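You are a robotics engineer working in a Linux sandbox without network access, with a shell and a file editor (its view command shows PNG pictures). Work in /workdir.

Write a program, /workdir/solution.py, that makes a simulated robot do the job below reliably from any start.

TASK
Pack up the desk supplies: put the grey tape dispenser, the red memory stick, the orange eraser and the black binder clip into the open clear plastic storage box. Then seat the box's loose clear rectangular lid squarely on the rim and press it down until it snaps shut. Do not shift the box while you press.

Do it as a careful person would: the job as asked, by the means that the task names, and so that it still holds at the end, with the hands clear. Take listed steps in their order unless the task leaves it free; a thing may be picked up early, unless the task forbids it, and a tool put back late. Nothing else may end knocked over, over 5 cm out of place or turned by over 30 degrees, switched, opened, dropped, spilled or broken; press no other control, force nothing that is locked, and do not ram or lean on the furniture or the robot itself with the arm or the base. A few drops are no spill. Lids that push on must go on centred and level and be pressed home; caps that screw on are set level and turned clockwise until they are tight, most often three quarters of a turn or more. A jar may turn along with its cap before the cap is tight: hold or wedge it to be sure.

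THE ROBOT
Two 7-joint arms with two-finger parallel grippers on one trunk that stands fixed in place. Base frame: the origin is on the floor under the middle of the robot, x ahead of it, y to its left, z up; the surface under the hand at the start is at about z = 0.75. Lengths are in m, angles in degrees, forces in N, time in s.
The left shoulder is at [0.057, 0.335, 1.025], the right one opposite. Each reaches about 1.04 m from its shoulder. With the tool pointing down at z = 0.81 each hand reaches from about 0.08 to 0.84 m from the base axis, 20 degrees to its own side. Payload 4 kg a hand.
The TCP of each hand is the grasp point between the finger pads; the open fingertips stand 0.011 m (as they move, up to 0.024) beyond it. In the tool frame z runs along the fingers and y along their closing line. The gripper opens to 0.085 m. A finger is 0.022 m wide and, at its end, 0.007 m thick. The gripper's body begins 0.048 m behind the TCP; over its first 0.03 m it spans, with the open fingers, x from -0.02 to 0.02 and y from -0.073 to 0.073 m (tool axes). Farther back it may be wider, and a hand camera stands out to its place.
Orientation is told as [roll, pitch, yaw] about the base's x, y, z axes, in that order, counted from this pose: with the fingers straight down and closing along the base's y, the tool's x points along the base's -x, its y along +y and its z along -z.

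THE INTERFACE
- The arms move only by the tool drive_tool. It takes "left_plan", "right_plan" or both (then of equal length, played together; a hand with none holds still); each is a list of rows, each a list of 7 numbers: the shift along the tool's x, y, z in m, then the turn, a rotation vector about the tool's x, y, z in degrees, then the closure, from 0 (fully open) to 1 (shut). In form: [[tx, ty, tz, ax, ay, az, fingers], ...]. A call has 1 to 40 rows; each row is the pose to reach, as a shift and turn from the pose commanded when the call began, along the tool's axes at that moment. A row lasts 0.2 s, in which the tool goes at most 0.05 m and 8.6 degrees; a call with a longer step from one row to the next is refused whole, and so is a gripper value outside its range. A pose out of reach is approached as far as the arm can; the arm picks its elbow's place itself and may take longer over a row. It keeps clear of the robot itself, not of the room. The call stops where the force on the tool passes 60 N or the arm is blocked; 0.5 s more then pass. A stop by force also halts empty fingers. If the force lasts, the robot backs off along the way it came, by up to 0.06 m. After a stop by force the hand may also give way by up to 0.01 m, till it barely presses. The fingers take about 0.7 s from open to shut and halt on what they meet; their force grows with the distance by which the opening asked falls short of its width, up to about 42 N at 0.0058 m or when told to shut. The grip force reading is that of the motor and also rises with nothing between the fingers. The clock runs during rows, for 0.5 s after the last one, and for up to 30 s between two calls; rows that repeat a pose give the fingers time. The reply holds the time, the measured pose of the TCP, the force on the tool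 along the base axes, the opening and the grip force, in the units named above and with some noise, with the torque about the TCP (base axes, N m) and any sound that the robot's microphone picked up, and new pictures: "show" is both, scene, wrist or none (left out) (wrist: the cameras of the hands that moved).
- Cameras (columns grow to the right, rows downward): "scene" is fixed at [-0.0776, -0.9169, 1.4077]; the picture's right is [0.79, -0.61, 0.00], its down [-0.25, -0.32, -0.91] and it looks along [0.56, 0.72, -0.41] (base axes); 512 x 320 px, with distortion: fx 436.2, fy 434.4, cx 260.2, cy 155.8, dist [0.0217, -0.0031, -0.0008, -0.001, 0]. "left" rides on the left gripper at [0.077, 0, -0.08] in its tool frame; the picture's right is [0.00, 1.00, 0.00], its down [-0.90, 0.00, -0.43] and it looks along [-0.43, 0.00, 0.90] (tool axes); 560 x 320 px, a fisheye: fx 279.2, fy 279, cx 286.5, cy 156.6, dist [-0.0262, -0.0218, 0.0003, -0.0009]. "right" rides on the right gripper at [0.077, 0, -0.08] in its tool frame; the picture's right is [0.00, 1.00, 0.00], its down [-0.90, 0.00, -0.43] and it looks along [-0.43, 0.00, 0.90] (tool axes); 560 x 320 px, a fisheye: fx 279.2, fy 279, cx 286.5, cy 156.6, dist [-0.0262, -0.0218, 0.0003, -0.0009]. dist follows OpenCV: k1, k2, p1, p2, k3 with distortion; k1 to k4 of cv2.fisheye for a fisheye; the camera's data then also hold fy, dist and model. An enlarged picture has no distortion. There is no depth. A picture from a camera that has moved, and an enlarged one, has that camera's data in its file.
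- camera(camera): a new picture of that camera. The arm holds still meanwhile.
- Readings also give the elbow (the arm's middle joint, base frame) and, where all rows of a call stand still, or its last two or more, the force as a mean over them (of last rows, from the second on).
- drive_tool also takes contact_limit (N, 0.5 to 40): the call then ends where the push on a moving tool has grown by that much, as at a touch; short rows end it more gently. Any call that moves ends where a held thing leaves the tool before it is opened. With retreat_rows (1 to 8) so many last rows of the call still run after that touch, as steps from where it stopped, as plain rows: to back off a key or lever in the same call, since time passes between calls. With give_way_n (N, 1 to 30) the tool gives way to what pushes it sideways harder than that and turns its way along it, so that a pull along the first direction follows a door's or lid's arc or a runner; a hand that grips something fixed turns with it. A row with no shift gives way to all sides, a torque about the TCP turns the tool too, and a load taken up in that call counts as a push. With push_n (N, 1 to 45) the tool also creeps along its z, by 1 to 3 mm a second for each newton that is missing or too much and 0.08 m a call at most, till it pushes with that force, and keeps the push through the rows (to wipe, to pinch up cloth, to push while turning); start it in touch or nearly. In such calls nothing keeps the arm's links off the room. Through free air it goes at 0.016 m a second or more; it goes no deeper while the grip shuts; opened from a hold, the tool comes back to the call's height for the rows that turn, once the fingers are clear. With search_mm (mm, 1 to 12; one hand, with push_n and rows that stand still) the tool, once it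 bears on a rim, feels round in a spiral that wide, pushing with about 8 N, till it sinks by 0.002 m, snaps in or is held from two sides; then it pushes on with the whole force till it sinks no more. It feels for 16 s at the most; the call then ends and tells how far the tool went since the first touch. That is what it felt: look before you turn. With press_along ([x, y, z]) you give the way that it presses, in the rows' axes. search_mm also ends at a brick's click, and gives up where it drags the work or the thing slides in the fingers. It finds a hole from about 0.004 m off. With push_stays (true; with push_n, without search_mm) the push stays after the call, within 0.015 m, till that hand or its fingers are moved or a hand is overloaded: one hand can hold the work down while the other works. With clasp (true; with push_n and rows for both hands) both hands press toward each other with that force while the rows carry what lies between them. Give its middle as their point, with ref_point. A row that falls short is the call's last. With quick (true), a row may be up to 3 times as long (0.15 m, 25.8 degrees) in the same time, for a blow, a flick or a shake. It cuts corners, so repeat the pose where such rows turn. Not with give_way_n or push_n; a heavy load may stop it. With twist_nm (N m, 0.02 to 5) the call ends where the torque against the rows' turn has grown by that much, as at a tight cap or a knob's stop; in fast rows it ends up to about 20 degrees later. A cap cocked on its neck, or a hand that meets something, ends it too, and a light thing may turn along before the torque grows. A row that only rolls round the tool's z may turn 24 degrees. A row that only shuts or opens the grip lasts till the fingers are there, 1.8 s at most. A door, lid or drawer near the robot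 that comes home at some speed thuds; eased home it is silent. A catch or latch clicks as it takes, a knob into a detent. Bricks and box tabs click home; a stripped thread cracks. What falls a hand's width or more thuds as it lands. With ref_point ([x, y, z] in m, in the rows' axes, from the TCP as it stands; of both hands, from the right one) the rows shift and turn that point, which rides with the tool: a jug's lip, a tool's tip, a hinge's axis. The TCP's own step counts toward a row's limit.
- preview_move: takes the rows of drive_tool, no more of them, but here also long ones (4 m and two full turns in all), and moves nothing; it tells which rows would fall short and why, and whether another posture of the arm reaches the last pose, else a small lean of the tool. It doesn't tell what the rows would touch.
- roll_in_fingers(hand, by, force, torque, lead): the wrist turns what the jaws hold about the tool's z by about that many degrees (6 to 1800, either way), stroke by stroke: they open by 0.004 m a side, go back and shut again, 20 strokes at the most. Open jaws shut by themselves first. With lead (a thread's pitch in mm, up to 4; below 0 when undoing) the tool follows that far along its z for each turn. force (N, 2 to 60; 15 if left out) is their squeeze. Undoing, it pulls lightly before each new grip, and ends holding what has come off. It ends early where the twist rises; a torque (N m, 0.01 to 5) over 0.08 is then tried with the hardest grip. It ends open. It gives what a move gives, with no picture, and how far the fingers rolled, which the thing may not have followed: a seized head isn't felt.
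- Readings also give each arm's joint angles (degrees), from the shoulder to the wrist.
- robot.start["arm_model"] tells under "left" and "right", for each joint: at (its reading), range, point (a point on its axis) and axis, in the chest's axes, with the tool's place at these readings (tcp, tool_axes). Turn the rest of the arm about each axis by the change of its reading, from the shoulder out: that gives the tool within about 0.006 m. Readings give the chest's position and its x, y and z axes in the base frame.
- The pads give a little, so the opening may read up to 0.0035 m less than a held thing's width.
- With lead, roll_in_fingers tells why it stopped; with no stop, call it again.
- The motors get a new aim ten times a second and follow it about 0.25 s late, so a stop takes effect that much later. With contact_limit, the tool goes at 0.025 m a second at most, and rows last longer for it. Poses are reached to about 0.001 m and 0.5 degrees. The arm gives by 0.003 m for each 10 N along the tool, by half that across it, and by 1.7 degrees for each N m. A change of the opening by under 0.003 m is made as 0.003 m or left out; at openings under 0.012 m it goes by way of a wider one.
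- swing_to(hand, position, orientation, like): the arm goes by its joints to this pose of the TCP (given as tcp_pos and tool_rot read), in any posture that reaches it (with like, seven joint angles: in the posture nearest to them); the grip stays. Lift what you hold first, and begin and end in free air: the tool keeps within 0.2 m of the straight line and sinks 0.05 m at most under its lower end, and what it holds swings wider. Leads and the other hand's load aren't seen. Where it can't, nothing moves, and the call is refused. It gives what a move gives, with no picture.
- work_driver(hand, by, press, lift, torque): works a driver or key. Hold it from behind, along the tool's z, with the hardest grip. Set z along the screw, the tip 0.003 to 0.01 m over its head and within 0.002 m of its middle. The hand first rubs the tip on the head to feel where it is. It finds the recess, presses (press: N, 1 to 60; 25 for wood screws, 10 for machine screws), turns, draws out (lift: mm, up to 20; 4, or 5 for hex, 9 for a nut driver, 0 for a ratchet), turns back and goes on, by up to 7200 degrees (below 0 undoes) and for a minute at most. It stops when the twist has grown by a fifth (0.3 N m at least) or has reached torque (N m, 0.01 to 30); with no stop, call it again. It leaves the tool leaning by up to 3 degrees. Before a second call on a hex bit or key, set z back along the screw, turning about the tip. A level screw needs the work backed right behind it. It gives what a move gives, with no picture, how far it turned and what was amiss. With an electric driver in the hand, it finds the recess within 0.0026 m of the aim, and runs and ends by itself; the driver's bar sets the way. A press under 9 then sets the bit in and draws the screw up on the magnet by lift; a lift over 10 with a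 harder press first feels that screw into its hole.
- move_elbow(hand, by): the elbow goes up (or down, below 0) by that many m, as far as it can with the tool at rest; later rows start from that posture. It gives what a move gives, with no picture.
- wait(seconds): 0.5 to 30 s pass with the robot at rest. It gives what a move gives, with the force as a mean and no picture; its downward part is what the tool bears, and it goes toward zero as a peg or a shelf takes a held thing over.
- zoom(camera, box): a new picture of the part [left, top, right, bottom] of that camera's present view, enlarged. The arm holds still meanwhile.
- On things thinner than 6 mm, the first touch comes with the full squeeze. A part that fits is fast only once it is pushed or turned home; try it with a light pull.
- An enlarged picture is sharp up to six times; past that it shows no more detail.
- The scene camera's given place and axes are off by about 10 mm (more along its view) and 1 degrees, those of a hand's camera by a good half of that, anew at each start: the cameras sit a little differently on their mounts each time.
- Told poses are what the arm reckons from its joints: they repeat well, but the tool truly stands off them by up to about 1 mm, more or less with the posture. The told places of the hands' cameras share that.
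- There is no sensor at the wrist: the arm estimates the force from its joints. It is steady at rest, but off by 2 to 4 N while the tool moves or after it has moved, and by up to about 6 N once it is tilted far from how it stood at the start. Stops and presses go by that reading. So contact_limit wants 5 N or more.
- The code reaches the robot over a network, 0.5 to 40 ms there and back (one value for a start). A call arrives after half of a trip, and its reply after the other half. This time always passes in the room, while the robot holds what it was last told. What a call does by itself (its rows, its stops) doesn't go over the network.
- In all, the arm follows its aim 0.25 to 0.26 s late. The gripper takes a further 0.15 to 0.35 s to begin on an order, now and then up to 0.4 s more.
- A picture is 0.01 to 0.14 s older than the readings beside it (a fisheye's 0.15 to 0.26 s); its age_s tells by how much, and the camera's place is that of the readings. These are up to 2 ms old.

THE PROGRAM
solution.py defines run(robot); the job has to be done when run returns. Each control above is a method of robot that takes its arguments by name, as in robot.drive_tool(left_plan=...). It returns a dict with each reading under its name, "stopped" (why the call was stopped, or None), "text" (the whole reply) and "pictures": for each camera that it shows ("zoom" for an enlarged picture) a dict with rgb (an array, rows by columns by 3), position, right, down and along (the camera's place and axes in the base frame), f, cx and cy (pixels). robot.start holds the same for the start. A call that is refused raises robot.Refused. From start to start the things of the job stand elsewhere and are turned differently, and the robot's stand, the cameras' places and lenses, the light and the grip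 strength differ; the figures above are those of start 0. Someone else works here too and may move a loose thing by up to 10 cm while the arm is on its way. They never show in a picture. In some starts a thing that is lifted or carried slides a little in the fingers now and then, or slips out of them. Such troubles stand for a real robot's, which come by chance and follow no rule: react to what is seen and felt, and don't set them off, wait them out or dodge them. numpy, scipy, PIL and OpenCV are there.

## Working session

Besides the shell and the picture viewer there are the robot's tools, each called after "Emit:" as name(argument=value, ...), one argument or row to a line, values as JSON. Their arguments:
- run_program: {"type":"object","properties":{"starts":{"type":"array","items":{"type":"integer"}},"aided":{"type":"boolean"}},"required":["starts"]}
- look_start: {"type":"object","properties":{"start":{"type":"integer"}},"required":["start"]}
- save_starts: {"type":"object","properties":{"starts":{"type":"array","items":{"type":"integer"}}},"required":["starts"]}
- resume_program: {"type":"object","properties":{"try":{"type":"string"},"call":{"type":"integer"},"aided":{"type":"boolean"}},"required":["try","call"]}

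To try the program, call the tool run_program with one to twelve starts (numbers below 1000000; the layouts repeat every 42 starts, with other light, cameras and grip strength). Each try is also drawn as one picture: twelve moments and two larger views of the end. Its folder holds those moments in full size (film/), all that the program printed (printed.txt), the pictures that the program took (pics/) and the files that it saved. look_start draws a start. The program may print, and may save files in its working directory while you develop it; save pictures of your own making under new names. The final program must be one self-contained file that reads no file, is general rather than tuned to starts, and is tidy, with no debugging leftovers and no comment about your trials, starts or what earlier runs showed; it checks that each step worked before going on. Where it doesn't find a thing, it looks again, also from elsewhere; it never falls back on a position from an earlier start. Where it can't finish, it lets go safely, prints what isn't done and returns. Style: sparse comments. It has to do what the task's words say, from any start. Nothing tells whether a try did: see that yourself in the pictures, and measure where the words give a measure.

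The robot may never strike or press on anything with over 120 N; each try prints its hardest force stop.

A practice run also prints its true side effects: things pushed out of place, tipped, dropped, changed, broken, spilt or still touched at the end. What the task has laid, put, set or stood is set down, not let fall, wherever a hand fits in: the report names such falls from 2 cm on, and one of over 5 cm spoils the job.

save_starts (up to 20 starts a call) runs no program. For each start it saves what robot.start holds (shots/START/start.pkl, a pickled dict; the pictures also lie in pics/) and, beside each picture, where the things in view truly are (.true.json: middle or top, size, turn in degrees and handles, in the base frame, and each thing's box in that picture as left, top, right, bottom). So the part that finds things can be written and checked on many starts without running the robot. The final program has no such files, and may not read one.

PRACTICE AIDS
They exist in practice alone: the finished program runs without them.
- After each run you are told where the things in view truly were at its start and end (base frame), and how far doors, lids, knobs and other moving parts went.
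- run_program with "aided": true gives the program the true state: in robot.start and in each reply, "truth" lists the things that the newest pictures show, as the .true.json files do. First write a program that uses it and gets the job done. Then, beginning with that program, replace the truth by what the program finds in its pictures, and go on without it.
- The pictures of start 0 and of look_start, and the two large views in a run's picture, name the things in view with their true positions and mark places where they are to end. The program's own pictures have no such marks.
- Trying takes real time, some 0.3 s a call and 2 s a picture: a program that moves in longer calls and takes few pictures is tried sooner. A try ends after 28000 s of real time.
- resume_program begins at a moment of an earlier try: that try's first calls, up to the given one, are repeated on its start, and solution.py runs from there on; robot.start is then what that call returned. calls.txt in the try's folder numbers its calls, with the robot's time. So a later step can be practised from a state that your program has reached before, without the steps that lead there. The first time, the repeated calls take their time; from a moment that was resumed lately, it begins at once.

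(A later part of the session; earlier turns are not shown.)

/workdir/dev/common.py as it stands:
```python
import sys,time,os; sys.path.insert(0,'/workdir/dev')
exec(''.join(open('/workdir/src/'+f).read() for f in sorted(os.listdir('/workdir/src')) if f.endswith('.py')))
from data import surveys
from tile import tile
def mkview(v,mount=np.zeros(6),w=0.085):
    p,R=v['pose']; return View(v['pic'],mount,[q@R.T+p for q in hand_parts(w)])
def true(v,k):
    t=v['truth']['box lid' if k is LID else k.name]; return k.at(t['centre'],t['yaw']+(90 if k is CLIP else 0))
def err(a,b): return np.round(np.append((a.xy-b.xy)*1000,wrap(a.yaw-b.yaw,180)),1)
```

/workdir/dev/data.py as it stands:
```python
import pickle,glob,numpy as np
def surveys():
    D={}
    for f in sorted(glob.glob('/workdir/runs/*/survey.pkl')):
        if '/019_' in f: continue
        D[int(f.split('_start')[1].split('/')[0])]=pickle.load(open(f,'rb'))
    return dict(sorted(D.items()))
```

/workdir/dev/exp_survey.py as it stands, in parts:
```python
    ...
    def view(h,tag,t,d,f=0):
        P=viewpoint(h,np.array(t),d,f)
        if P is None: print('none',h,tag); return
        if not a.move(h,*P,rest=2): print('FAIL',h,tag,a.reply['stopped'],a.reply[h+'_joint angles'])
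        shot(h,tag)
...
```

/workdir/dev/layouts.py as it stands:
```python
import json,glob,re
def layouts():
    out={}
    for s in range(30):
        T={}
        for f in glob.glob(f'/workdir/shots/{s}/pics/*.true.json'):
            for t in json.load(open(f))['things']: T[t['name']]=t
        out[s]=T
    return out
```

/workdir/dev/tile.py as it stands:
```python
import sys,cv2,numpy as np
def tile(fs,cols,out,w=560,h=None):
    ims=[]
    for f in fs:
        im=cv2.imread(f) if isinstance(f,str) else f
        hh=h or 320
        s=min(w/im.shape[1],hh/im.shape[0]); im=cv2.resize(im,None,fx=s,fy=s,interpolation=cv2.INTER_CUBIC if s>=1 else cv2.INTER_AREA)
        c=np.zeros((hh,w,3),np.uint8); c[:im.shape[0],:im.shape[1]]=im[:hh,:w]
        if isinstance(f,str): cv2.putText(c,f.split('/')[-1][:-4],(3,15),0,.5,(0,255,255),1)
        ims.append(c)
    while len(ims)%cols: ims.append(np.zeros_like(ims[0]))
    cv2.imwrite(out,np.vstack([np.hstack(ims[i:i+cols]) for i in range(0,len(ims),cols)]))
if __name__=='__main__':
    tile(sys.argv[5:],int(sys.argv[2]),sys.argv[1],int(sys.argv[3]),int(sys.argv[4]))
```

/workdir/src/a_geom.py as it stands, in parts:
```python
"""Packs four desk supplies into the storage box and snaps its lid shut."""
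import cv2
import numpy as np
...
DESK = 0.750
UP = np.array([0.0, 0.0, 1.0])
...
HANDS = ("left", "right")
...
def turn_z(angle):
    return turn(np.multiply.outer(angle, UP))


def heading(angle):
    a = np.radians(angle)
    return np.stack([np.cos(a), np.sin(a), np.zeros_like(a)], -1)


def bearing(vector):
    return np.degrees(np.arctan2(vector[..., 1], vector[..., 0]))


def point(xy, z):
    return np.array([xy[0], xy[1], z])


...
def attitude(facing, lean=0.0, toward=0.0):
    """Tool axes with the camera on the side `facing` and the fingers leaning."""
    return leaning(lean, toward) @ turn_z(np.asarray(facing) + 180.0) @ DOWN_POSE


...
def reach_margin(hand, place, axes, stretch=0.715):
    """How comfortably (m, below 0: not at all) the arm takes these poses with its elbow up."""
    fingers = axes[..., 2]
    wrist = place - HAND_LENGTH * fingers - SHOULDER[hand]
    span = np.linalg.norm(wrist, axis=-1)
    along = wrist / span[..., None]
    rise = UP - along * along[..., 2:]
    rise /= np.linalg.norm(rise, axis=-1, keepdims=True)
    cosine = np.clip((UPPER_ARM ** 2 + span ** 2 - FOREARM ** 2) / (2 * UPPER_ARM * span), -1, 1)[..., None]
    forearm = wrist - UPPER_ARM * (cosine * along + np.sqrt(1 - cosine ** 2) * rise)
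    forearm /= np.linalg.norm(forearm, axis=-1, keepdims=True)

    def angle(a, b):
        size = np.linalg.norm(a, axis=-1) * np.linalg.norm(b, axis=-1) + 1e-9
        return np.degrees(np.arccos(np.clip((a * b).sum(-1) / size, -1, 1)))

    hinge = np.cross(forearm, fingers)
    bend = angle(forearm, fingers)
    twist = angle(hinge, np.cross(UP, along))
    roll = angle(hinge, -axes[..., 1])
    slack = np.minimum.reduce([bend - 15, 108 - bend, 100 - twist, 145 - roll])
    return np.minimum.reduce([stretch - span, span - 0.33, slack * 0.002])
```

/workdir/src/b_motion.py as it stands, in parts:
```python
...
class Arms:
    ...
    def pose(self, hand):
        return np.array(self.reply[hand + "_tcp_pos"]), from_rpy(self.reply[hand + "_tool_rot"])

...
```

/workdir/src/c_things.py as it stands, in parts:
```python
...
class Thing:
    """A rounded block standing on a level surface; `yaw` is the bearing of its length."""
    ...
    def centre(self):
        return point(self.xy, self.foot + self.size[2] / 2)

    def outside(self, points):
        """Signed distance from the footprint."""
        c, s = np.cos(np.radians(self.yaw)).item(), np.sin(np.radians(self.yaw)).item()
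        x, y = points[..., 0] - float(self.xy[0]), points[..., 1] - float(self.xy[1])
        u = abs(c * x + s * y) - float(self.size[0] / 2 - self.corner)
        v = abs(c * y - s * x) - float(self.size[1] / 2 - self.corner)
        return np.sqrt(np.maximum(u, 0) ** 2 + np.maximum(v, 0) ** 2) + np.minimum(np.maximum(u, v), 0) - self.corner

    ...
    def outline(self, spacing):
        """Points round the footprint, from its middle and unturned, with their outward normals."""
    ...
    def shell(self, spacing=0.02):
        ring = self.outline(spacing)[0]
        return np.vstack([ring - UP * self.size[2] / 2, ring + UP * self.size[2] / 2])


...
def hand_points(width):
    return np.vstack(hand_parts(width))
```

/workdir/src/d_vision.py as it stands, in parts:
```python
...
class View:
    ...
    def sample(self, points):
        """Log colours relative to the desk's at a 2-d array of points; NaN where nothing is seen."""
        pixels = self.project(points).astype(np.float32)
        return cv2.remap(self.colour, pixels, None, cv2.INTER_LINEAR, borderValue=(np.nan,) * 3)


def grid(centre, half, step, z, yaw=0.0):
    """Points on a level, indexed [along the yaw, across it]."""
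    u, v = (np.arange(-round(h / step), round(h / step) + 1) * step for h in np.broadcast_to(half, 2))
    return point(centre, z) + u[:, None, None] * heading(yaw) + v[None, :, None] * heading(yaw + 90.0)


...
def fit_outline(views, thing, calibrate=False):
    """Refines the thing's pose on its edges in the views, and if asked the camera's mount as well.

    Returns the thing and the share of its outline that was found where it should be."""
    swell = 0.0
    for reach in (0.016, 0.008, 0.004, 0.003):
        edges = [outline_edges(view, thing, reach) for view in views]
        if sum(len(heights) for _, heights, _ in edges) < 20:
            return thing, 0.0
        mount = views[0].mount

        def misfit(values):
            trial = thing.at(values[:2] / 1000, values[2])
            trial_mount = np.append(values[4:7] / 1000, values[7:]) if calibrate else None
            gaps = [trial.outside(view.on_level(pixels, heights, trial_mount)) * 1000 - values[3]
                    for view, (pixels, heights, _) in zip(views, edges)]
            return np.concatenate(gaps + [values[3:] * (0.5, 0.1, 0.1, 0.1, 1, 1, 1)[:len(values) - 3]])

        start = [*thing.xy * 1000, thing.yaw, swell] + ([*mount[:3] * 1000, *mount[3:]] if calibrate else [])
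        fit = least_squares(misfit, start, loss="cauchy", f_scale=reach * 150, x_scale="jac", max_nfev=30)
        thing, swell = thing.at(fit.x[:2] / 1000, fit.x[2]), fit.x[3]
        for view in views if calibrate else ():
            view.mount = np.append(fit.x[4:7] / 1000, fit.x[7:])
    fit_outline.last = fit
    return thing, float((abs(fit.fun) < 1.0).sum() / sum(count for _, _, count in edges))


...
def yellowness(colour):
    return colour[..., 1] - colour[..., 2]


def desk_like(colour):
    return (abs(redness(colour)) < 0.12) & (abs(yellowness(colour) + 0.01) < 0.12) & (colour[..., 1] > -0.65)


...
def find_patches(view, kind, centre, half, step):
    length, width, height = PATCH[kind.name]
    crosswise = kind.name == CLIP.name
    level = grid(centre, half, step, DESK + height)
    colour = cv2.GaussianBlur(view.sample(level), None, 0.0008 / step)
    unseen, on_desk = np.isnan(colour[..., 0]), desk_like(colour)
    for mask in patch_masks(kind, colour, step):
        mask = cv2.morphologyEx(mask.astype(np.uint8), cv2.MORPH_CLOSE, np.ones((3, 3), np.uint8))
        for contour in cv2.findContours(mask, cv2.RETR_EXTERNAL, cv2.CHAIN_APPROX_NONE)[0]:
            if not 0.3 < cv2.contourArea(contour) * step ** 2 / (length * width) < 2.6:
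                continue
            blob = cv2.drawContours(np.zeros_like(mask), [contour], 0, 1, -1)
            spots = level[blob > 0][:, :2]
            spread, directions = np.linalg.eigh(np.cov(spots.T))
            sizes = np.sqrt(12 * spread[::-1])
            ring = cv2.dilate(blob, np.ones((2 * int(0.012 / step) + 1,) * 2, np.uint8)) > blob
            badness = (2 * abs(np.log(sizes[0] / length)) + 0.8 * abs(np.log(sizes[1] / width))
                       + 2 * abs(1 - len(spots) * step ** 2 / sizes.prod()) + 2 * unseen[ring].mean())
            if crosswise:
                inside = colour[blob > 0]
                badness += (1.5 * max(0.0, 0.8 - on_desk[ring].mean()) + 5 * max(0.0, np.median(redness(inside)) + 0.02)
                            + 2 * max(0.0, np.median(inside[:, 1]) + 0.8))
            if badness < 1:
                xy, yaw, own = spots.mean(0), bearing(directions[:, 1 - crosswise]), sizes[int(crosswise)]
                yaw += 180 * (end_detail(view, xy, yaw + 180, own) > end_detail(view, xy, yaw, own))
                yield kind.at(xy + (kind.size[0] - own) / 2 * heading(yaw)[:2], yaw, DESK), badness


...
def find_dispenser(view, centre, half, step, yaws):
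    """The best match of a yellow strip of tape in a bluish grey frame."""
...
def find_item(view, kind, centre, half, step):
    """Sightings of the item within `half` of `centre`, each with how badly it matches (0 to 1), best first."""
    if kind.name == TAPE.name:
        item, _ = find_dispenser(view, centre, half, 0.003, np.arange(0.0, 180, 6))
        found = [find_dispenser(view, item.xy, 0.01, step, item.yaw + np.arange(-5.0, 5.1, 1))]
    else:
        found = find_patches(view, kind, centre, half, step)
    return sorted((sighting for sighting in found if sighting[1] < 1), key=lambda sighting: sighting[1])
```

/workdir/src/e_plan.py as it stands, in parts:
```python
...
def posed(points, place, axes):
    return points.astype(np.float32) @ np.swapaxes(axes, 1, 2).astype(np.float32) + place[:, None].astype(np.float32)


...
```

```bash
cd /workdir && python3 - <<'EOF'
s=open('src/d_vision.py').read()
s=s.replace('''                xy, yaw, own = spots.mean(0), bearing(directions[:, 1 - crosswise]), sizes[int(crosswise)]
''','''                xy, yaw, own = spots.mean(0), bearing(directions[:, 1 - crosswise]), sizes[1] if crosswise else length + 0.001
''')
s=s.replace('''        found = [find_dispenser(view, item.xy, 0.01, step, item.yaw + np.arange(-5.0, 5.1, 1))]
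''','''        item, badness = find_dispenser(view, item.xy, 0.01, step, item.yaw + np.arange(-5.0, 5.1, 1))
        light = np.nan_to_num(view.sample(grid(item.xy, (0.05, 0.018), 0.002, DESK + 0.05, item.yaw))[..., 1])
        yaw = item.yaw + 180 * (light[:15].mean() < light[-15:].mean())
        found = [(item.at(item.xy + 0.005 * heading(yaw)[:2], yaw), badness)]
''')
s=s.replace("    fit_outline.last = fit\n","")
s+='''
def find_front_edge(view):
    """How far ahead the desk begins on the robot's left."""
    level = grid((0.5, 0.28), (0.14, 0.2), 0.004, DESK)
    colour = view.sample(level)
    seen = np.isfinite(colour[..., 0])
    share = (desk_like(colour) & seen).sum(1) / np.maximum(seen.sum(1), 1)
    off_desk = np.nonzero((share < 0.5) & (seen.sum(1) > 10))[0]
    return level[off_desk.max() if len(off_desk) else 0, 0, 0]


def find_tall_things(view):
    """Large dark things on the far part of the desk, as blocks to keep the hands out of."""
    step = 0.004
    level = grid((0.85, -0.2), (0.25, 0.45), step, DESK)
    dark = cv2.morphologyEx((view.sample(level)[..., 1] < -1.0).astype(np.uint8), cv2.MORPH_OPEN, np.ones((3, 3), np.uint8))
    dark = cv2.morphologyEx(dark, cv2.MORPH_CLOSE, np.ones((3, 3), np.uint8))
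    dark = cv2.morphologyEx(dark, cv2.MORPH_OPEN, np.ones((13, 13), np.uint8))
    blocks = []
    for contour in cv2.findContours(dark, cv2.RETR_EXTERNAL, cv2.CHAIN_APPROX_NONE)[0]:
        if cv2.contourArea(contour) * step ** 2 > 0.01:
            xy, size, yaw = cv2.minAreaRect(level[contour[:, 0, 1], contour[:, 0, 0], :2].astype(np.float32))
            blocks.append(Thing("tall thing", (size[0] + step, size[1] + step, 0.29), 0.0, xy, yaw))
    return blocks

'''
open('src/d_vision.py','w').write(s)
EOF
cat > src/f_lid.py <<'EOF'

# ---------------------------------------------------------------- planning the lid's way

LEANS = np.arange(0.0, 43.0, 3.0)
SIDE = {"left": 1, "right": -1}
SEATED_FOOT = BOX.top - 0.006


def clasp_poses(hand, lid, crosswise, leans, gap=0.0):
    """Poses in which the side of the shut fingers meets one end (crosswise: one long side) of the lid."""
    axis = (lid.yaw + 90 * crosswise) % 180
    sine, cosine = np.sin(np.radians(leans))[:, None], np.cos(np.radians(leans))[:, None]
    place = point(lid.xy, lid.foot + 0.0012) + SIDE[hand] * (lid.size[int(crosswise)] / 2 + PAD_HALF_WIDTH + gap) * heading(axis)
    place = place - heading(axis - 90) * (0.024 * sine - 0.007 * cosine + 0.002) + UP * (0.0243 * cosine + 0.007 * sine)
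    return place, attitude(axis + 0 * leans, leans, axis - 90 + 0 * leans)


SHUT_HAND = hand_points(0.0)


def clasp_margins(lid, crosswise, obstacles):
    """For each hand and lean, the least margin of reach and room while clasping the lid there."""
    margins = []
    for hand in HANDS:
        place, axes = clasp_poses(hand, lid, crosswise, LEANS, 0.012)
        lift = UP * max(TRAVEL_FLOOR - lid.foot, 0.04)
        margin = np.minimum(reach_margin(hand, place, axes, STRETCH), reach_margin(hand, place + lift, axes, STRETCH))
        points = posed(SHUT_HAND, place, axes)
        for thing in obstacles:
            margin = np.minimum(margin, thing.gap(points).min(1))
        margins.append(margin)
    return np.array(margins) - max(0.0, abs((lid.yaw + 90 * crosswise) % 180 - 90) - 60) * 0.002


def best_leans(*margins):
    """The least margin over all the places, and the lean of each hand that gives it."""
    least = np.minimum.reduce(margins)
    choice = (np.minimum(least, 0.035) - 0.0002 * abs(LEANS - 24)).argmax(1)
    return least[(0, 1), choice].min(), dict(zip(HANDS, LEANS[choice]))


def plan_lid(lid, box, tall_things, front_edge):
    """The next step toward the rim: ("drag", place), ("turn", pose, crosswise, leans) or ("seat", ...)."""
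    seat = lid.at(box.xy, box.yaw, SEATED_FOOT)
    obstacles = [box] + tall_things
    at_seat = [clasp_margins(seat, crosswise, tall_things) for crosswise in (False, True)]

    def room(pose):
        rim = pose.shell(0.03) @ turn_z(pose.yaw).T + pose.centre
        return min([rim[:, 0].min() - front_edge + 0.02] + [thing.outside(rim).min() for thing in obstacles])

    spots = [lid.xy] + [(x, lid.xy[1] + y) for x in np.arange(front_edge + 0.08, lid.xy[0] + 0.01, 0.025)
                        for y in np.arange(-0.075, 0.08, 0.025)]
    options = []
    for index, xy in enumerate(spots):
        there = lid.at(xy, lid.yaw)
        way = min(room(lid.at(lid.xy + share * (there.xy - lid.xy), lid.yaw)) for share in (0.25, 0.5, 0.75, 1)) if index else 1.0
        if way < min(0.006, room(lid)):
            continue
        cost = 0.006 * bool(index) + 0.01 * np.linalg.norm(there.xy - lid.xy) + 0.3 * max(0.0, 0.02 - way)
        for crosswise in (False, True):
            here = clasp_margins(there, crosswise, obstacles)
            if here.max(1).min() < -0.01:
                continue
            margin, leans = best_leans(here, at_seat[crosswise])
            steps = [(margin, 0.0, ("seat", seat, crosswise, leans))]
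            for angle in (-60, -45, -30, 30, 45, 60):
                turned = there.at(there.xy, there.yaw + angle)
                if abs((there.yaw + 90 * crosswise) % 180 + angle - 90) > 70 or room(turned) < 0.015:
                    continue
                margin, leans = best_leans(here, clasp_margins(turned, crosswise, obstacles))
                onward = best_leans(clasp_margins(turned, not crosswise, obstacles), at_seat[not crosswise])[0]
                steps.append((min(margin, onward - 0.003), 0.014, ("turn", turned, crosswise, leans)))
            options += [(min(margin, 0.025) + 2 * min(margin - 0.005, 0) - cost - extra, margin, ("drag", there) if index else step)
                        for margin, extra, step in steps]
    _, margin, step = max(options, key=lambda option: option[0], default=(0, -1, None))
    plan_lid.margin = margin
    return step if margin > -0.004 else None

EOF
cat > dev/t_lid.py <<'EOF'
exec(open('/workdir/dev/common.py').read())
from layouts import layouts
import pickle
L=layouts()
sh={1:(.05,0),2:(.05,.05),4:(.05,0),6:(0,.05),7:(.05,-.05),9:(.05,0),10:(.05,0),15:(.05,0)}
for s in eval(sys.argv[1]):
    T=L[s]; t0=time.time(); dx,dy=sh.get(s,(0,0))
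    box=BOX.at(T[BOX.name]['centre'],T[BOX.name]['yaw']); lid=LID.at((0.82+dx,0.22+dy),90)
    rack=Thing('rack',(0.25,0.33,0.28),0,(0.943+dx,-0.414+dy),4); txt=f'{s:2d} {box.xy} {box.yaw%180:4.0f}:'
    for k in range(5):
        st=plan_lid(lid,box,[rack],0.475+dx)
        if st is None: txt+=f' NONE {plan_lid.margin:.3f}'; break
        txt+=f' {st[0]} m{plan_lid.margin*1e3:.0f}'+(f' {st[1].xy.round(2)}' if st[0]=='drag' else f' y{st[1].yaw%180:.0f} {"X" if st[2] else ""} {st[3]["left"]:.0f}/{st[3]["right"]:.0f}')
        lid=st[1]
        if st[0]=='seat': break
    print(txt,f'{time.time()-t0:.0f}s',flush=True)
EOF
export OMP_NUM_THREADS=1; (python3 dev/t_lid.py "range(0,15)" > /tmp/p1 & python3 dev/t_lid.py "range(15,30)" > /tmp/p2; wait); cat /tmp/p1 /tmp/p2
```

```text
 0 [ 0.768 -0.091]   76: drag m22 [0.76 0.24] seat m22 y76  21/33 2s
 1 [ 0.756 -0.127]    5: drag m14 [0.66 0.17] turn m14 y120  3/18 drag m24 [0.66 0.15] seat m24 y5 X 21/9 2s
 2 [ 0.839 -0.005]   53: NONE -0.008 1s
 3 [ 0.771 -0.091]  103: drag m13 [0.78 0.24] seat m13 y103  15/33 2s
 4 [ 0.79 -0.05]   41: NONE -0.011 1s
 5 [ 0.721 -0.039]  148: drag m3 [0.6  0.24] drag m3 [0.55 0.17] seat m3 y148 X 30/0 1s
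 6 [ 0.757 -0.032]  144: drag m10 [0.6  0.27] turn m10 y60  6/24 seat m13 y144 X 42/33 1s
 7 [ 0.73  -0.109]  157: drag m10 [0.66 0.2 ] turn m10 y135  0/27 drag m32 [0.66 0.17] seat m32 y157 X 24/24 1s
 8 [ 0.833 -0.086]   86: drag m13 [0.78 0.27] seat m13 y86  27/36 2s
 9 [ 0.83  -0.099]   24: NONE -0.014 1s
10 [ 0.82  -0.133]  178: drag m10 [0.66 0.2 ] turn m10 y135  0/27 drag m26 [0.66 0.17] seat m26 y178 X 33/30 1s
11 [ 0.793 -0.102]   15: drag m4 [0.68 0.17] turn m4 y135  0/27 seat m7 y15 X 21/33 2s
12 [ 0.761 -0.063]   27: NONE -0.005 1s
13 [ 0.748 -0.036]   93: drag m31 [0.68 0.3 ] seat m31 y93  12/27 1s
14 [ 0.768 -0.08 ]  178: drag m17 [0.6  0.22] turn m17 y135  0/24 seat m27 y178 X 21/12 1s
15 [ 0.84  -0.139]   68: seat m-1 y68  36/42 1s
16 [ 0.653 -0.137]   87: drag m26 [0.7  0.22] seat m26 y87  15/21 2s
17 [0.573 0.017]  171: drag m7 [0.6  0.27] turn m7 y30  6/6 seat m21 y171 X 3/21 1s
18 [ 0.738 -0.055]  155: drag m8 [0.6  0.24] turn m8 y135  0/21 drag m27 [0.6  0.22] seat m27 y155 X 21/9 1s
19 [ 0.801 -0.068]  130: drag m7 [0.55 0.15] seat m7 y130 X 42/0 1s
20 [0.752 0.008]    2: drag m10 [0.6  0.27] turn m10 y30  6/6 seat m21 y2 X 9/24 1s
21 [ 0.588 -0.091]  177: drag m28 [0.6  0.22] turn m28 y30  6/12 seat m31 y177 X 3/18 1s
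22 [ 0.785 -0.089]    6: drag m17 [0.6  0.22] turn m17 y135  0/24 seat m23 y6 X 24/21 1s
23 [ 0.671 -0.053]   69: drag m25 [0.76 0.3 ] seat m25 y69  18/39 1s
24 [ 0.775 -0.09 ]  172: drag m17 [0.6 0.2] turn m17 y120  3/21 seat m29 y172 X 27/9 1s
25 [ 0.779 -0.031]  158: drag m9 [0.6  0.22] turn m9 y120  3/18 drag m25 [0.6 0.2] seat m25 y158 X 27/9 1s
26 [0.731 0.005]   91: drag m28 [0.63 0.3 ] seat m28 y91  9/27 1s
27 [ 0.807 -0.024]  102: drag m28 [0.7 0.3] seat m28 y102  18/33 1s
28 [ 0.711 -0.122]   22: drag m0 [0.55 0.15] seat m0 y22 X 6/3 1s
29 [ 0.79 -0.07]    5: drag m17 [0.6  0.22] turn m17 y135  0/24 seat m26 y5 X 24/15 1s
```

```bash
cd /workdir && python3 - <<'EOF'
s=open('src/d_vision.py').read()
i=s.index('def find_tall_things')
s=s[:i]+'''class Clutter(Thing):
    """Other things on the desk, as a map of the distance to them."""

    STEP = 0.004

    def __init__(self, level, mask, height):
        super().__init__("clutter", (0.0, 0.0, height), xy=level[0, 0])
        self.distance = np.ones(mask.shape, np.float32)
        if mask.any():
            self.distance[:] = (ndimage.distance_transform_edt(~mask) - ndimage.distance_transform_edt(mask)) * self.STEP

    def outside(self, points):
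        i, j = (np.clip(((points[..., k] - float(self.xy[k])) / self.STEP + 0.5).astype(int), 0, self.distance.shape[k] - 1)
                for k in (0, 1))
        return self.distance[i, j]


def without_specks(mask, size):
    return cv2.morphologyEx(mask.astype(np.uint8), cv2.MORPH_OPEN, np.ones((size, size), np.uint8))


def find_tall_clutter(view, front_edge):
    """Large dark things, such as a file rack."""
    level = grid((0.75, -0.1), (0.45, 0.7), Clutter.STEP, DESK)
    dark = (view.sample(level)[..., 1] < -1.0) & (level[..., 0] > front_edge + 0.05)
    dark = without_specks(cv2.morphologyEx(without_specks(dark, 3), cv2.MORPH_CLOSE, np.ones((3, 3), np.uint8)), 13)
    mask = np.zeros_like(dark)
    for contour in cv2.findContours(dark, cv2.RETR_EXTERNAL, cv2.CHAIN_APPROX_NONE)[0]:
        if cv2.contourArea(contour) * Clutter.STEP ** 2 > 0.01:
            cv2.fillConvexPoly(mask, cv2.convexHull(contour), 1)
    return Clutter(level, mask > 0, 0.29)


def find_low_clutter(view, front_edge, lid, known):
    """Whatever else lies on the lid's side of the desk."""
    level = grid((0.7, 0.25), (0.45, 0.65), Clutter.STEP, DESK)
    colour = view.sample(level)
    mask = (yellowness(colour) < -0.13) | (colour[..., 1] < -0.7)
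    mask &= (level[..., 0] > front_edge + 0.015) & (level[..., 1] > lid.xy[1])
    camera = view.camera()[0]
    for thing in known:
        for z in thing.foot, thing.top:
            mask &= thing.outside(camera + (level - camera) * (camera[2] - z) / (camera[2] - DESK)) > 0.02
    return Clutter(level, without_specks(mask, 3) > 0, 0.09)

'''
open('src/d_vision.py','w').write(s)
s=open('src/a_geom.py').read()
s=s.replace("100 - twist, 145 - roll","115 - twist, 148 - roll")
open('src/a_geom.py','w').write(s)
EOF
cat > src/f_lid.py <<'EOF'

# ---------------------------------------------------------------- planning the lid's way

LEANS = np.arange(0.0, 43.0, 3.0)
SIDE = {"left": 1, "right": -1}
SEATED_FOOT = BOX.top - 0.006
SHUT_HAND = hand_points(0.0)
DRAG_COST, CLASP_COST = 0.005, 0.011


def clasp_axis(lid, crosswise):
    """The bearing from the right hand to the left one across the lid's ends (crosswise: its long sides)."""
    return (lid.yaw + 90 * crosswise) % 180


def clasp_poses(hand, lid, crosswise, leans, gap=0.0):
    """Poses in which the side of the shut fingers lies flat against the lid's skirt."""
    axis = clasp_axis(lid, crosswise)
    sine, cosine = np.sin(np.radians(leans))[..., None], np.cos(np.radians(leans))[..., None]
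    place = point(lid.xy, lid.foot + 0.0012) + SIDE[hand] * (lid.size[int(crosswise)] / 2 + PAD_HALF_WIDTH + gap) * heading(axis)
    place = place - heading(axis - 90) * (0.024 * sine - 0.007 * cosine + 0.002) + UP * (0.0243 * cosine + 0.007 * sine)
    return place, attitude(axis + 0 * leans, leans, axis - 90 + 0 * leans)


def clasp_margins(lid, shifts, obstacles):
    """The least margin of reach and room, indexed [shift of the lid, crosswise, hand, lean]."""
    margins = np.full((len(shifts), 2, 2, len(LEANS)), -1.0, np.float32)
    lift = UP * max(TRAVEL_FLOOR - lid.foot, 0.035)
    for crosswise, (index, hand) in product((0, 1), enumerate(HANDS)):
        if abs(clasp_axis(lid, crosswise) - 90) > 68:
            continue
        place, axes = clasp_poses(hand, lid, crosswise, LEANS, 0.012)
        place, axes = place + shifts[:, None], np.broadcast_to(axes, (len(shifts), *axes.shape))
        margin = np.minimum(reach_margin(hand, place, axes, STRETCH), reach_margin(hand, place + lift, axes, STRETCH))
        hopeful = margin > -0.01
        points = posed(SHUT_HAND[::2], place[hopeful], axes[hopeful])
        for thing in obstacles:
            margin[hopeful] = np.minimum(margin[hopeful], thing.gap(points).min(1) - 0.005)
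        margins[:, crosswise, index] = margin
    return margins


def carry_worth(start, end):
    """What the best clasp that suits both places is worth, from their margins."""
    margin = np.minimum(start, end).max(-1).min(-1).max(-1)
    return np.minimum(margin, 0.02) + 3 * np.minimum(margin - 0.005, 0)


def best_clasp(start, end):
    both = np.minimum(start, end)
    crosswise = int(both.max(-1).min(-1).argmax())
    choice = (np.minimum(both[crosswise], 0.03) - 0.0002 * abs(LEANS - 24)).argmax(1)
    return crosswise, dict(zip(HANDS, LEANS[choice]))


def plan_lid(lid, box, clutter, front_edge):
    """The lid's next pose on its way to the rim and the clasp that takes it there (None: slide it).

    Where no clasp suits both the lid's place and the rim, it is slid or set down turned first."""
    obstacles = [box] + clutter
    seat = lid.at(box.xy, box.yaw, SEATED_FOOT)
    at_seat = clasp_margins(seat, np.zeros((1, 3)), clutter)[0]
    shifts = np.array([lid.centre] + [(x, y, lid.centre[2]) for x in np.arange(front_edge + 0.09, front_edge + 0.36, 0.025)
                                      for y in np.arange(-0.05, 0.41, 0.025)]) - lid.centre
    poses = [lid.at(lid.xy, lid.yaw + angle) for angle in range(0, 180, 15)]

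    def room(pose, shifts):
        rim = pose.outline(0.03)[0] @ turn_z(pose.yaw).T + pose.centre + shifts[:, None]
        return np.minimum.reduce([rim[..., 0] - front_edge + 0.03] + [thing.outside(rim) for thing in obstacles]).min(1)

    margins = np.full((len(poses), len(shifts), *at_seat.shape), -1.0, np.float32)
    for pose, margin in zip(poses, margins):
        free = room(pose, shifts) > 0.015
        free[0] |= pose is poses[0]
        margin[free] = clasp_margins(pose, shifts[free], obstacles)
    direct = carry_worth(margins, at_seat)
    onward = np.maximum(direct, direct.max(1, keepdims=True) - DRAG_COST)
    way = np.minimum.reduce([room(lid, shifts * share) for share in (0.15, 0.3, 0.45, 0.6, 0.8, 1.0)])
    best, step = -0.025, None
    for index in np.nonzero(way >= min(0.006, way[0] - 0.002))[0]:
        cost = (DRAG_COST + 0.01 * np.linalg.norm(shifts[index]) + 0.2 * max(0.0, 0.015 - way[index])) if index else 0.0
        start = margins[0, index]
        if carry_worth(start, start) - cost <= best:
            continue
        via = np.minimum(carry_worth(start, margins), onward - 0.001) + 0.1 * (direct - onward).clip(-0.02) - CLASP_COST
        via -= 0.002 * np.linalg.norm(shifts - shifts[index], axis=1)
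        turned, spot = np.unravel_index(via.argmax(), via.shape)
        stop = lid.at(lid.xy + shifts[spot, :2], poses[turned].yaw)
        for worth, pose, end in (direct[0, index], seat, at_seat), (via.max(), stop, margins[turned, spot]):
            if worth - cost > best:
                best = worth - cost
                step = (lid.at(lid.xy + shifts[index, :2], lid.yaw), None) if index else (pose, best_clasp(start, end))
    plan_lid.best = best
    return step

EOF
sed -i 's/^import cv2$/from itertools import product\n\nimport cv2/' src/a_geom.py
cat > dev/t_lid.py <<'EOF'
exec(open('/workdir/dev/common.py').read())
from layouts import layouts
import pickle
L=layouts()
sh={1:(.05,0),2:(.05,.05),4:(.05,0),6:(0,.05),7:(.05,-.05),9:(.05,0),10:(.05,0),15:(.05,0)}
for s in eval(sys.argv[1]):
    T=L[s]; t0=time.time(); dx,dy=sh.get(s,(0,0))
    box=BOX.at(T[BOX.name]['centre'],T[BOX.name]['yaw']); lid=LID.at((0.82+dx,0.22+dy),90)
    rack=Thing('rack',(0.25,0.33,0.28),0,(0.943+dx,-0.414+dy),4); hs=Thing('h',(0.295,0.2,0.09),0.04,(0.795+dx,0.584+dy),-60); txt=f'{s:2d} {box.xy} {box.yaw%180:4.0f}:'
    for k in range(6):
        st=plan_lid(lid,box,[rack,hs],0.475+dx)
        if st is None: txt+=f' NONE'; break
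        lid=st[0]; txt+=f' [{plan_lid.best*1e3:.0f}]'
        txt+=f'drag{lid.xy.round(2)}' if st[1] is None else f'{"seat" if lid.foot>0.8 else lid.xy.round(2)} y{lid.yaw%180:.0f}{"X" if st[1][0] else ""} {st[1][1]["left"]:.0f}/{st[1][1]["right"]:.0f}'
        if lid.foot>0.8: break
    print(txt,f'{time.time()-t0:.0f}s',flush=True)
EOF
export OMP_NUM_THREADS=1; (python3 dev/t_lid.py "range(0,15)" > /tmp/p1 & python3 dev/t_lid.py "range(15,30)" > /tmp/p2; wait); cat /tmp/p1 /tmp/p2
```

```text
 0 [ 0.768 -0.091]   76: [14]drag[0.74 0.23] [20]seat y76 21/33 0s
 1 [ 0.756 -0.127]    5: [2]drag[0.79 0.18] [8][0.64 0.18] y120 9/27 [20]seat y5X 21/9 1s
 2 [ 0.839 -0.005]   53: [2]drag[0.79 0.28] [8][0.72 0.23] y60 21/42 [20]seat y53 42/30 1s
 3 [ 0.771 -0.091]  103: [2]drag[0.79 0.23] [8]seat y103 12/33 0s
 4 [ 0.79 -0.05]   41: [-3]drag[0.79 0.25] [3][0.72 0.2 ] y60 24/39 [15]seat y41 42/24 1s
 5 [ 0.721 -0.039]  148: [-5]drag[0.69 0.28] [1][0.69 0.3 ] y120 12/33 [14]drag[0.59 0.23] [20]seat y148X 24/0 1s
 6 [ 0.757 -0.032]  144: [-2]drag[0.74 0.28] [4][0.59 0.25] y60 18/42 [16]seat y144X 39/27 1s
 7 [ 0.73  -0.109]  157: [0]drag[0.72 0.23] [7][0.64 0.2 ] y135 0/24 [19]seat y157X 24/24 1s
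 8 [ 0.833 -0.086]   86: [2]drag[0.79 0.23] [8]seat y86 27/30 1s
 9 [ 0.83  -0.099]   24: NONE 0s
10 [ 0.82  -0.133]  178: [-1]drag[0.74 0.2 ] [5][0.64 0.2 ] y135 0/27 [17]seat y178X 36/27 1s
11 [ 0.793 -0.102]   15: [-8]drag[0.77 0.23] [-3][0.64 0.2 ] y135 3/30 [10]seat y15X 24/33 1s
12 [ 0.761 -0.063]   27: [-10][0.62 0.18] y30 15/39 [2]seat y27X 9/21 0s
13 [ 0.748 -0.036]   93: [14]drag[0.69 0.28] [20]seat y93 15/30 0s
14 [ 0.768 -0.08 ]  178: [2]drag[0.72 0.23] [8][0.59 0.23] y135 0/24 [20]seat y178X 24/15 1s
15 [ 0.84  -0.139]   68: [2]drag[0.84 0.2 ] [8][0.74 0.15] y45 27/42 [20]seat y68 42/33 1s
16 [ 0.653 -0.137]   87: [14]drag[0.72 0.23] [20]seat y87 15/21 0s
17 [0.573 0.017]  171: [-3]drag[0.82 0.18] [2][0.59 0.25] y45 27/30 [15]drag[0.59 0.28] [20]seat y171X 0/24 1s
18 [ 0.738 -0.055]  155: [-1]drag[0.66 0.25] [5][0.59 0.25] y135 0/21 [18]seat y155X 24/0 0s
19 [ 0.801 -0.068]  130: [1]drag[0.74 0.23] [7][0.59 0.23] y45 18/36 [19]seat y130X 42/24 1s
20 [0.752 0.008]    2: [-5]drag[0.56 0.25] [2][0.62 0.28] y30 0/0 [20]seat y2X 9/24 0s
21 [ 0.588 -0.091]  177: [2]drag[0.77 0.23] [8][0.64 0.18] y30 21/30 [20]seat y177X 3/18 1s
22 [ 0.785 -0.089]    6: [2]drag[0.74 0.2 ] [8][0.59 0.18] y120 3/24 [20]seat y6X 24/21 1s
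23 [ 0.671 -0.053]   69: [13]drag[0.69 0.3 ] [20]seat y69 18/36 0s
24 [ 0.775 -0.09 ]  172: [2]drag[0.72 0.23] [8][0.59 0.23] y135 0/27 [20]seat y172X 24/15 1s
25 [ 0.779 -0.031]  158: [-4]drag[0.69 0.28] [3][0.59 0.23] y120 9/24 [15]seat y158X 24/9 0s
26 [0.731 0.005]   91: [11]drag[0.56 0.4 ] [20]seat y91 9/30 0s
27 [ 0.807 -0.024]  102: [13]drag[0.69 0.3 ] [20]seat y102 18/30 0s
28 [ 0.711 -0.122]   22: [-6][0.66 0.15] y30 15/36 [6]seat y22X 6/18 1s
29 [ 0.79 -0.07]    5: [2]drag[0.72 0.23] [8][0.59 0.23] y135 0/27 [20]seat y5X 24/18 1s
```

```bash
cd /workdir; ls; ls src dev; wc -l src/*; cat src/a_geom.py src/b_motion.py
```

```text
dev
pics
runs
shots
solution.py
src
start0
viz
dev:
cam.py
common.py
data.py
exp.py
exp_survey.py
layouts.py
lib.py
mont.py
mounts.pkl
o1.py
o2.py
o3.py
o4.py
summ.py
t_cal.py
t_items.py
t_lid.py
t_plan.py
t_plan2.py
tile.py
v1.py

src:
a_geom.py
b_motion.py
c_things.py
d_vision.py
e_plan.py
f_lid.py
   96 src/a_geom.py
   80 src/b_motion.py
  101 src/c_things.py
  294 src/d_vision.py
  158 src/e_plan.py
   95 src/f_lid.py
  824 total
"""Packs four desk supplies into the storage box and snaps its lid shut."""
from itertools import product

import cv2
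import numpy as np
from scipy import ndimage
from scipy.optimize import least_squares
from scipy.spatial.transform import Rotation

DESK = 0.750
UP = np.array([0.0, 0.0, 1.0])
DOWN_POSE = np.diag([-1.0, 1.0, -1.0])
HANDS = ("left", "right")
SHOULDER = {"left": np.array([0.057, 0.335, 1.025]), "right": np.array([0.057, -0.335, 1.025])}
UPPER_ARM, FOREARM, HAND_LENGTH = 0.421, 0.314, 0.310
CAMERA_AT = np.array([0.077, 0.0, -0.08])
CAMERA_PITCH = 25.5


# ---------------------------------------------------------------- geometry

def wrap(angle, period=360):
    return (angle + period / 2) % period - period / 2


def turn(vector):
    return Rotation.from_rotvec(vector, degrees=True).as_matrix()


def turn_z(angle):
    return turn(np.multiply.outer(angle, UP))


def heading(angle):
    a = np.radians(angle)
    return np.stack([np.cos(a), np.sin(a), np.zeros_like(a)], -1)


def bearing(vector):
    return np.degrees(np.arctan2(vector[..., 1], vector[..., 0]))


def point(xy, z):
    return np.array([xy[0], xy[1], z])


def leaning(lean, toward):
    """The turn that swings downward fingers by `lean` toward the bearing `toward`."""
    return turn(-np.asarray(lean)[..., None] * heading(np.asarray(toward) + 90.0))


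def attitude(facing, lean=0.0, toward=0.0):
    """Tool axes with the camera on the side `facing` and the fingers leaning."""
    return leaning(lean, toward) @ turn_z(np.asarray(facing) + 180.0) @ DOWN_POSE


def from_rpy(rpy):
    return Rotation.from_euler("xyz", rpy, degrees=True).as_matrix() @ DOWN_POSE


def to_rpy(axes):
    return Rotation.from_matrix(axes @ DOWN_POSE).as_euler("xyz", degrees=True)


def tilt_and_facing(hand, place, axes):
    """Splits tool axes into a tilt vector and a facing unwrapped about the arm's bearing."""
    normal = np.cross(-UP, axes[:, 2])
    sine = np.linalg.norm(normal)
    tilt = normal / max(sine, 1e-9) * np.degrees(np.arctan2(sine, -axes[2, 2]))
    arm = bearing(place - HAND_LENGTH * axes[:, 2] - SHOULDER[hand])
    return tilt, arm + wrap(bearing(turn(-tilt) @ axes[:, 0]) - arm)


def reach_margin(hand, place, axes, stretch=0.715):
    """How comfortably (m, below 0: not at all) the arm takes these poses with its elbow up."""
    fingers = axes[..., 2]
    wrist = place - HAND_LENGTH * fingers - SHOULDER[hand]
    span = np.linalg.norm(wrist, axis=-1)
    along = wrist / span[..., None]
    rise = UP - along * along[..., 2:]
    rise /= np.linalg.norm(rise, axis=-1, keepdims=True)
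    cosine = np.clip((UPPER_ARM ** 2 + span ** 2 - FOREARM ** 2) / (2 * UPPER_ARM * span), -1, 1)[..., None]
    forearm = wrist - UPPER_ARM * (cosine * along + np.sqrt(1 - cosine ** 2) * rise)
    forearm /= np.linalg.norm(forearm, axis=-1, keepdims=True)

    def angle(a, b):
        size = np.linalg.norm(a, axis=-1) * np.linalg.norm(b, axis=-1) + 1e-9
        return np.degrees(np.arccos(np.clip((a * b).sum(-1) / size, -1, 1)))

    hinge = np.cross(forearm, fingers)
    bend = angle(forearm, fingers)
    twist = angle(hinge, np.cross(UP, along))
    roll = angle(hinge, -axes[..., 1])
    slack = np.minimum.reduce([bend - 15, 108 - bend, 115 - twist, 148 - roll])
    return np.minimum.reduce([stretch - span, span - 0.33, slack * 0.002])


# ---------------------------------------------------------------- arms

class Arms:
    """Cartesian moves in the base frame on top of the robot's relative rows."""

    def __init__(self, robot):
        self.robot = robot
        self.reply = robot.start
        self.closure = {hand: 0.0 for hand in HANDS}
        self.aim = {hand: self.pose(hand) for hand in HANDS}

    def pose(self, hand):
        return np.array(self.reply[hand + "_tcp_pos"]), from_rpy(self.reply[hand + "_tool_rot"])

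    def width(self, hand):
        return self.reply[hand + "_width"]

    def force(self, hand):
        return np.array(self.reply[hand + "_ft_force"])

    def path(self, hand, place, axes, step=0.045, spin=8.0, rows=None):
        start, start_axes = self.aim[hand]
        tilt0, facing0 = tilt_and_facing(hand, start, start_axes)
        tilt1, facing1 = tilt_and_facing(hand, place, axes)
        sweep = np.hypot(np.linalg.norm(tilt1 - tilt0), facing1 - facing0) * 1.1
        rows = rows or int(max(np.linalg.norm(place - start) / step, sweep / spin)) + 1
        return [(start + (place - start) * t, turn(tilt0 + (tilt1 - tilt0) * t) @ attitude(facing0 + (facing1 - facing0) * t))
                for t in np.arange(1, rows + 1) / rows]

    def rows(self, hand, poses):
        start, start_axes = self.aim[hand]
        return [[*map(float, start_axes.T @ (place - start)),
                 *map(float, Rotation.from_matrix(start_axes.T @ axes).as_rotvec(degrees=True)),
                 float(self.closure[hand])] for place, axes in poses]

    def play(self, paths, **options):
        """Plays the paths together; False if the robot stopped or fell short."""
        count = len(next(iter(paths.values())))
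        size = 40 if count <= 40 else 20
        for first in range(0, count, size):
            parts = {hand: poses[first:first + size] for hand, poses in paths.items()}
            plans = {hand + "_plan": self.rows(hand, poses) for hand, poses in parts.items()}
            self.reply = self.robot.drive_tool(**plans, **options)
            halted = bool(self.reply["stopped"]) or "out of reach" in self.reply["text"]
            for hand, poses in parts.items():
                self.aim[hand] = self.pose(hand) if halted or "push_n" in options else poses[-1]
            if halted:
                return False
        return True

    def move(self, hand, place, axes=None, step=0.045, spin=8.0, rest=0, **options):
        poses = self.path(hand, np.asarray(place, float), self.aim[hand][1] if axes is None else axes, step, spin)
        return self.play({hand: poses + poses[-1:] * rest}, **options)

    def move_both(self, poses, step=0.045, spin=8.0, rest=0, **options):
        rows = max(len(self.path(hand, *pose, step, spin)) for hand, pose in poses.items())
        paths = {hand: self.path(hand, *pose, rows=rows) for hand, pose in poses.items()}
        return self.play({hand: path + path[-1:] * rest for hand, path in paths.items()}, **options)

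    def swing(self, hand, place, axes, like=None):
        like = like or self.reply[hand + "_joint angles"]
        self.reply = self.robot.swing_to(hand=hand, position=[float(v) for v in place],
                                         orientation=[float(v) for v in to_rpy(axes)], like=list(like))
        self.aim[hand] = self.pose(hand) if self.reply["stopped"] else (np.asarray(place, float), axes)


def viewpoint(hand, target, distance, facing=0.0):
    """The reachable tool pose whose camera looks at the target most steeply, or None.

    `facing` is the wished-for turn of the camera's side from the arm's bearing."""
    arm = bearing(target - SHOULDER[hand])
    tilt, side = (v.ravel() for v in np.meshgrid(np.arange(-21.0, 46.0, 3.0), np.arange(-90.0, 91.0, 10.0)))
    swing = leaning(tilt, arm + 0 * tilt)
    axes = swing @ attitude(arm + side, CAMERA_PITCH + 0 * side, arm + side)
    place = target + distance * (swing @ UP) - axes @ CAMERA_AT
    cost = np.where(reach_margin(hand, place, axes, 0.705) > 0, abs(tilt) + 0.6 * abs(side - facing), np.inf)
    best = cost.argmin()
    return (place[best], axes[best]) if np.isfinite(cost[best]) else None
```

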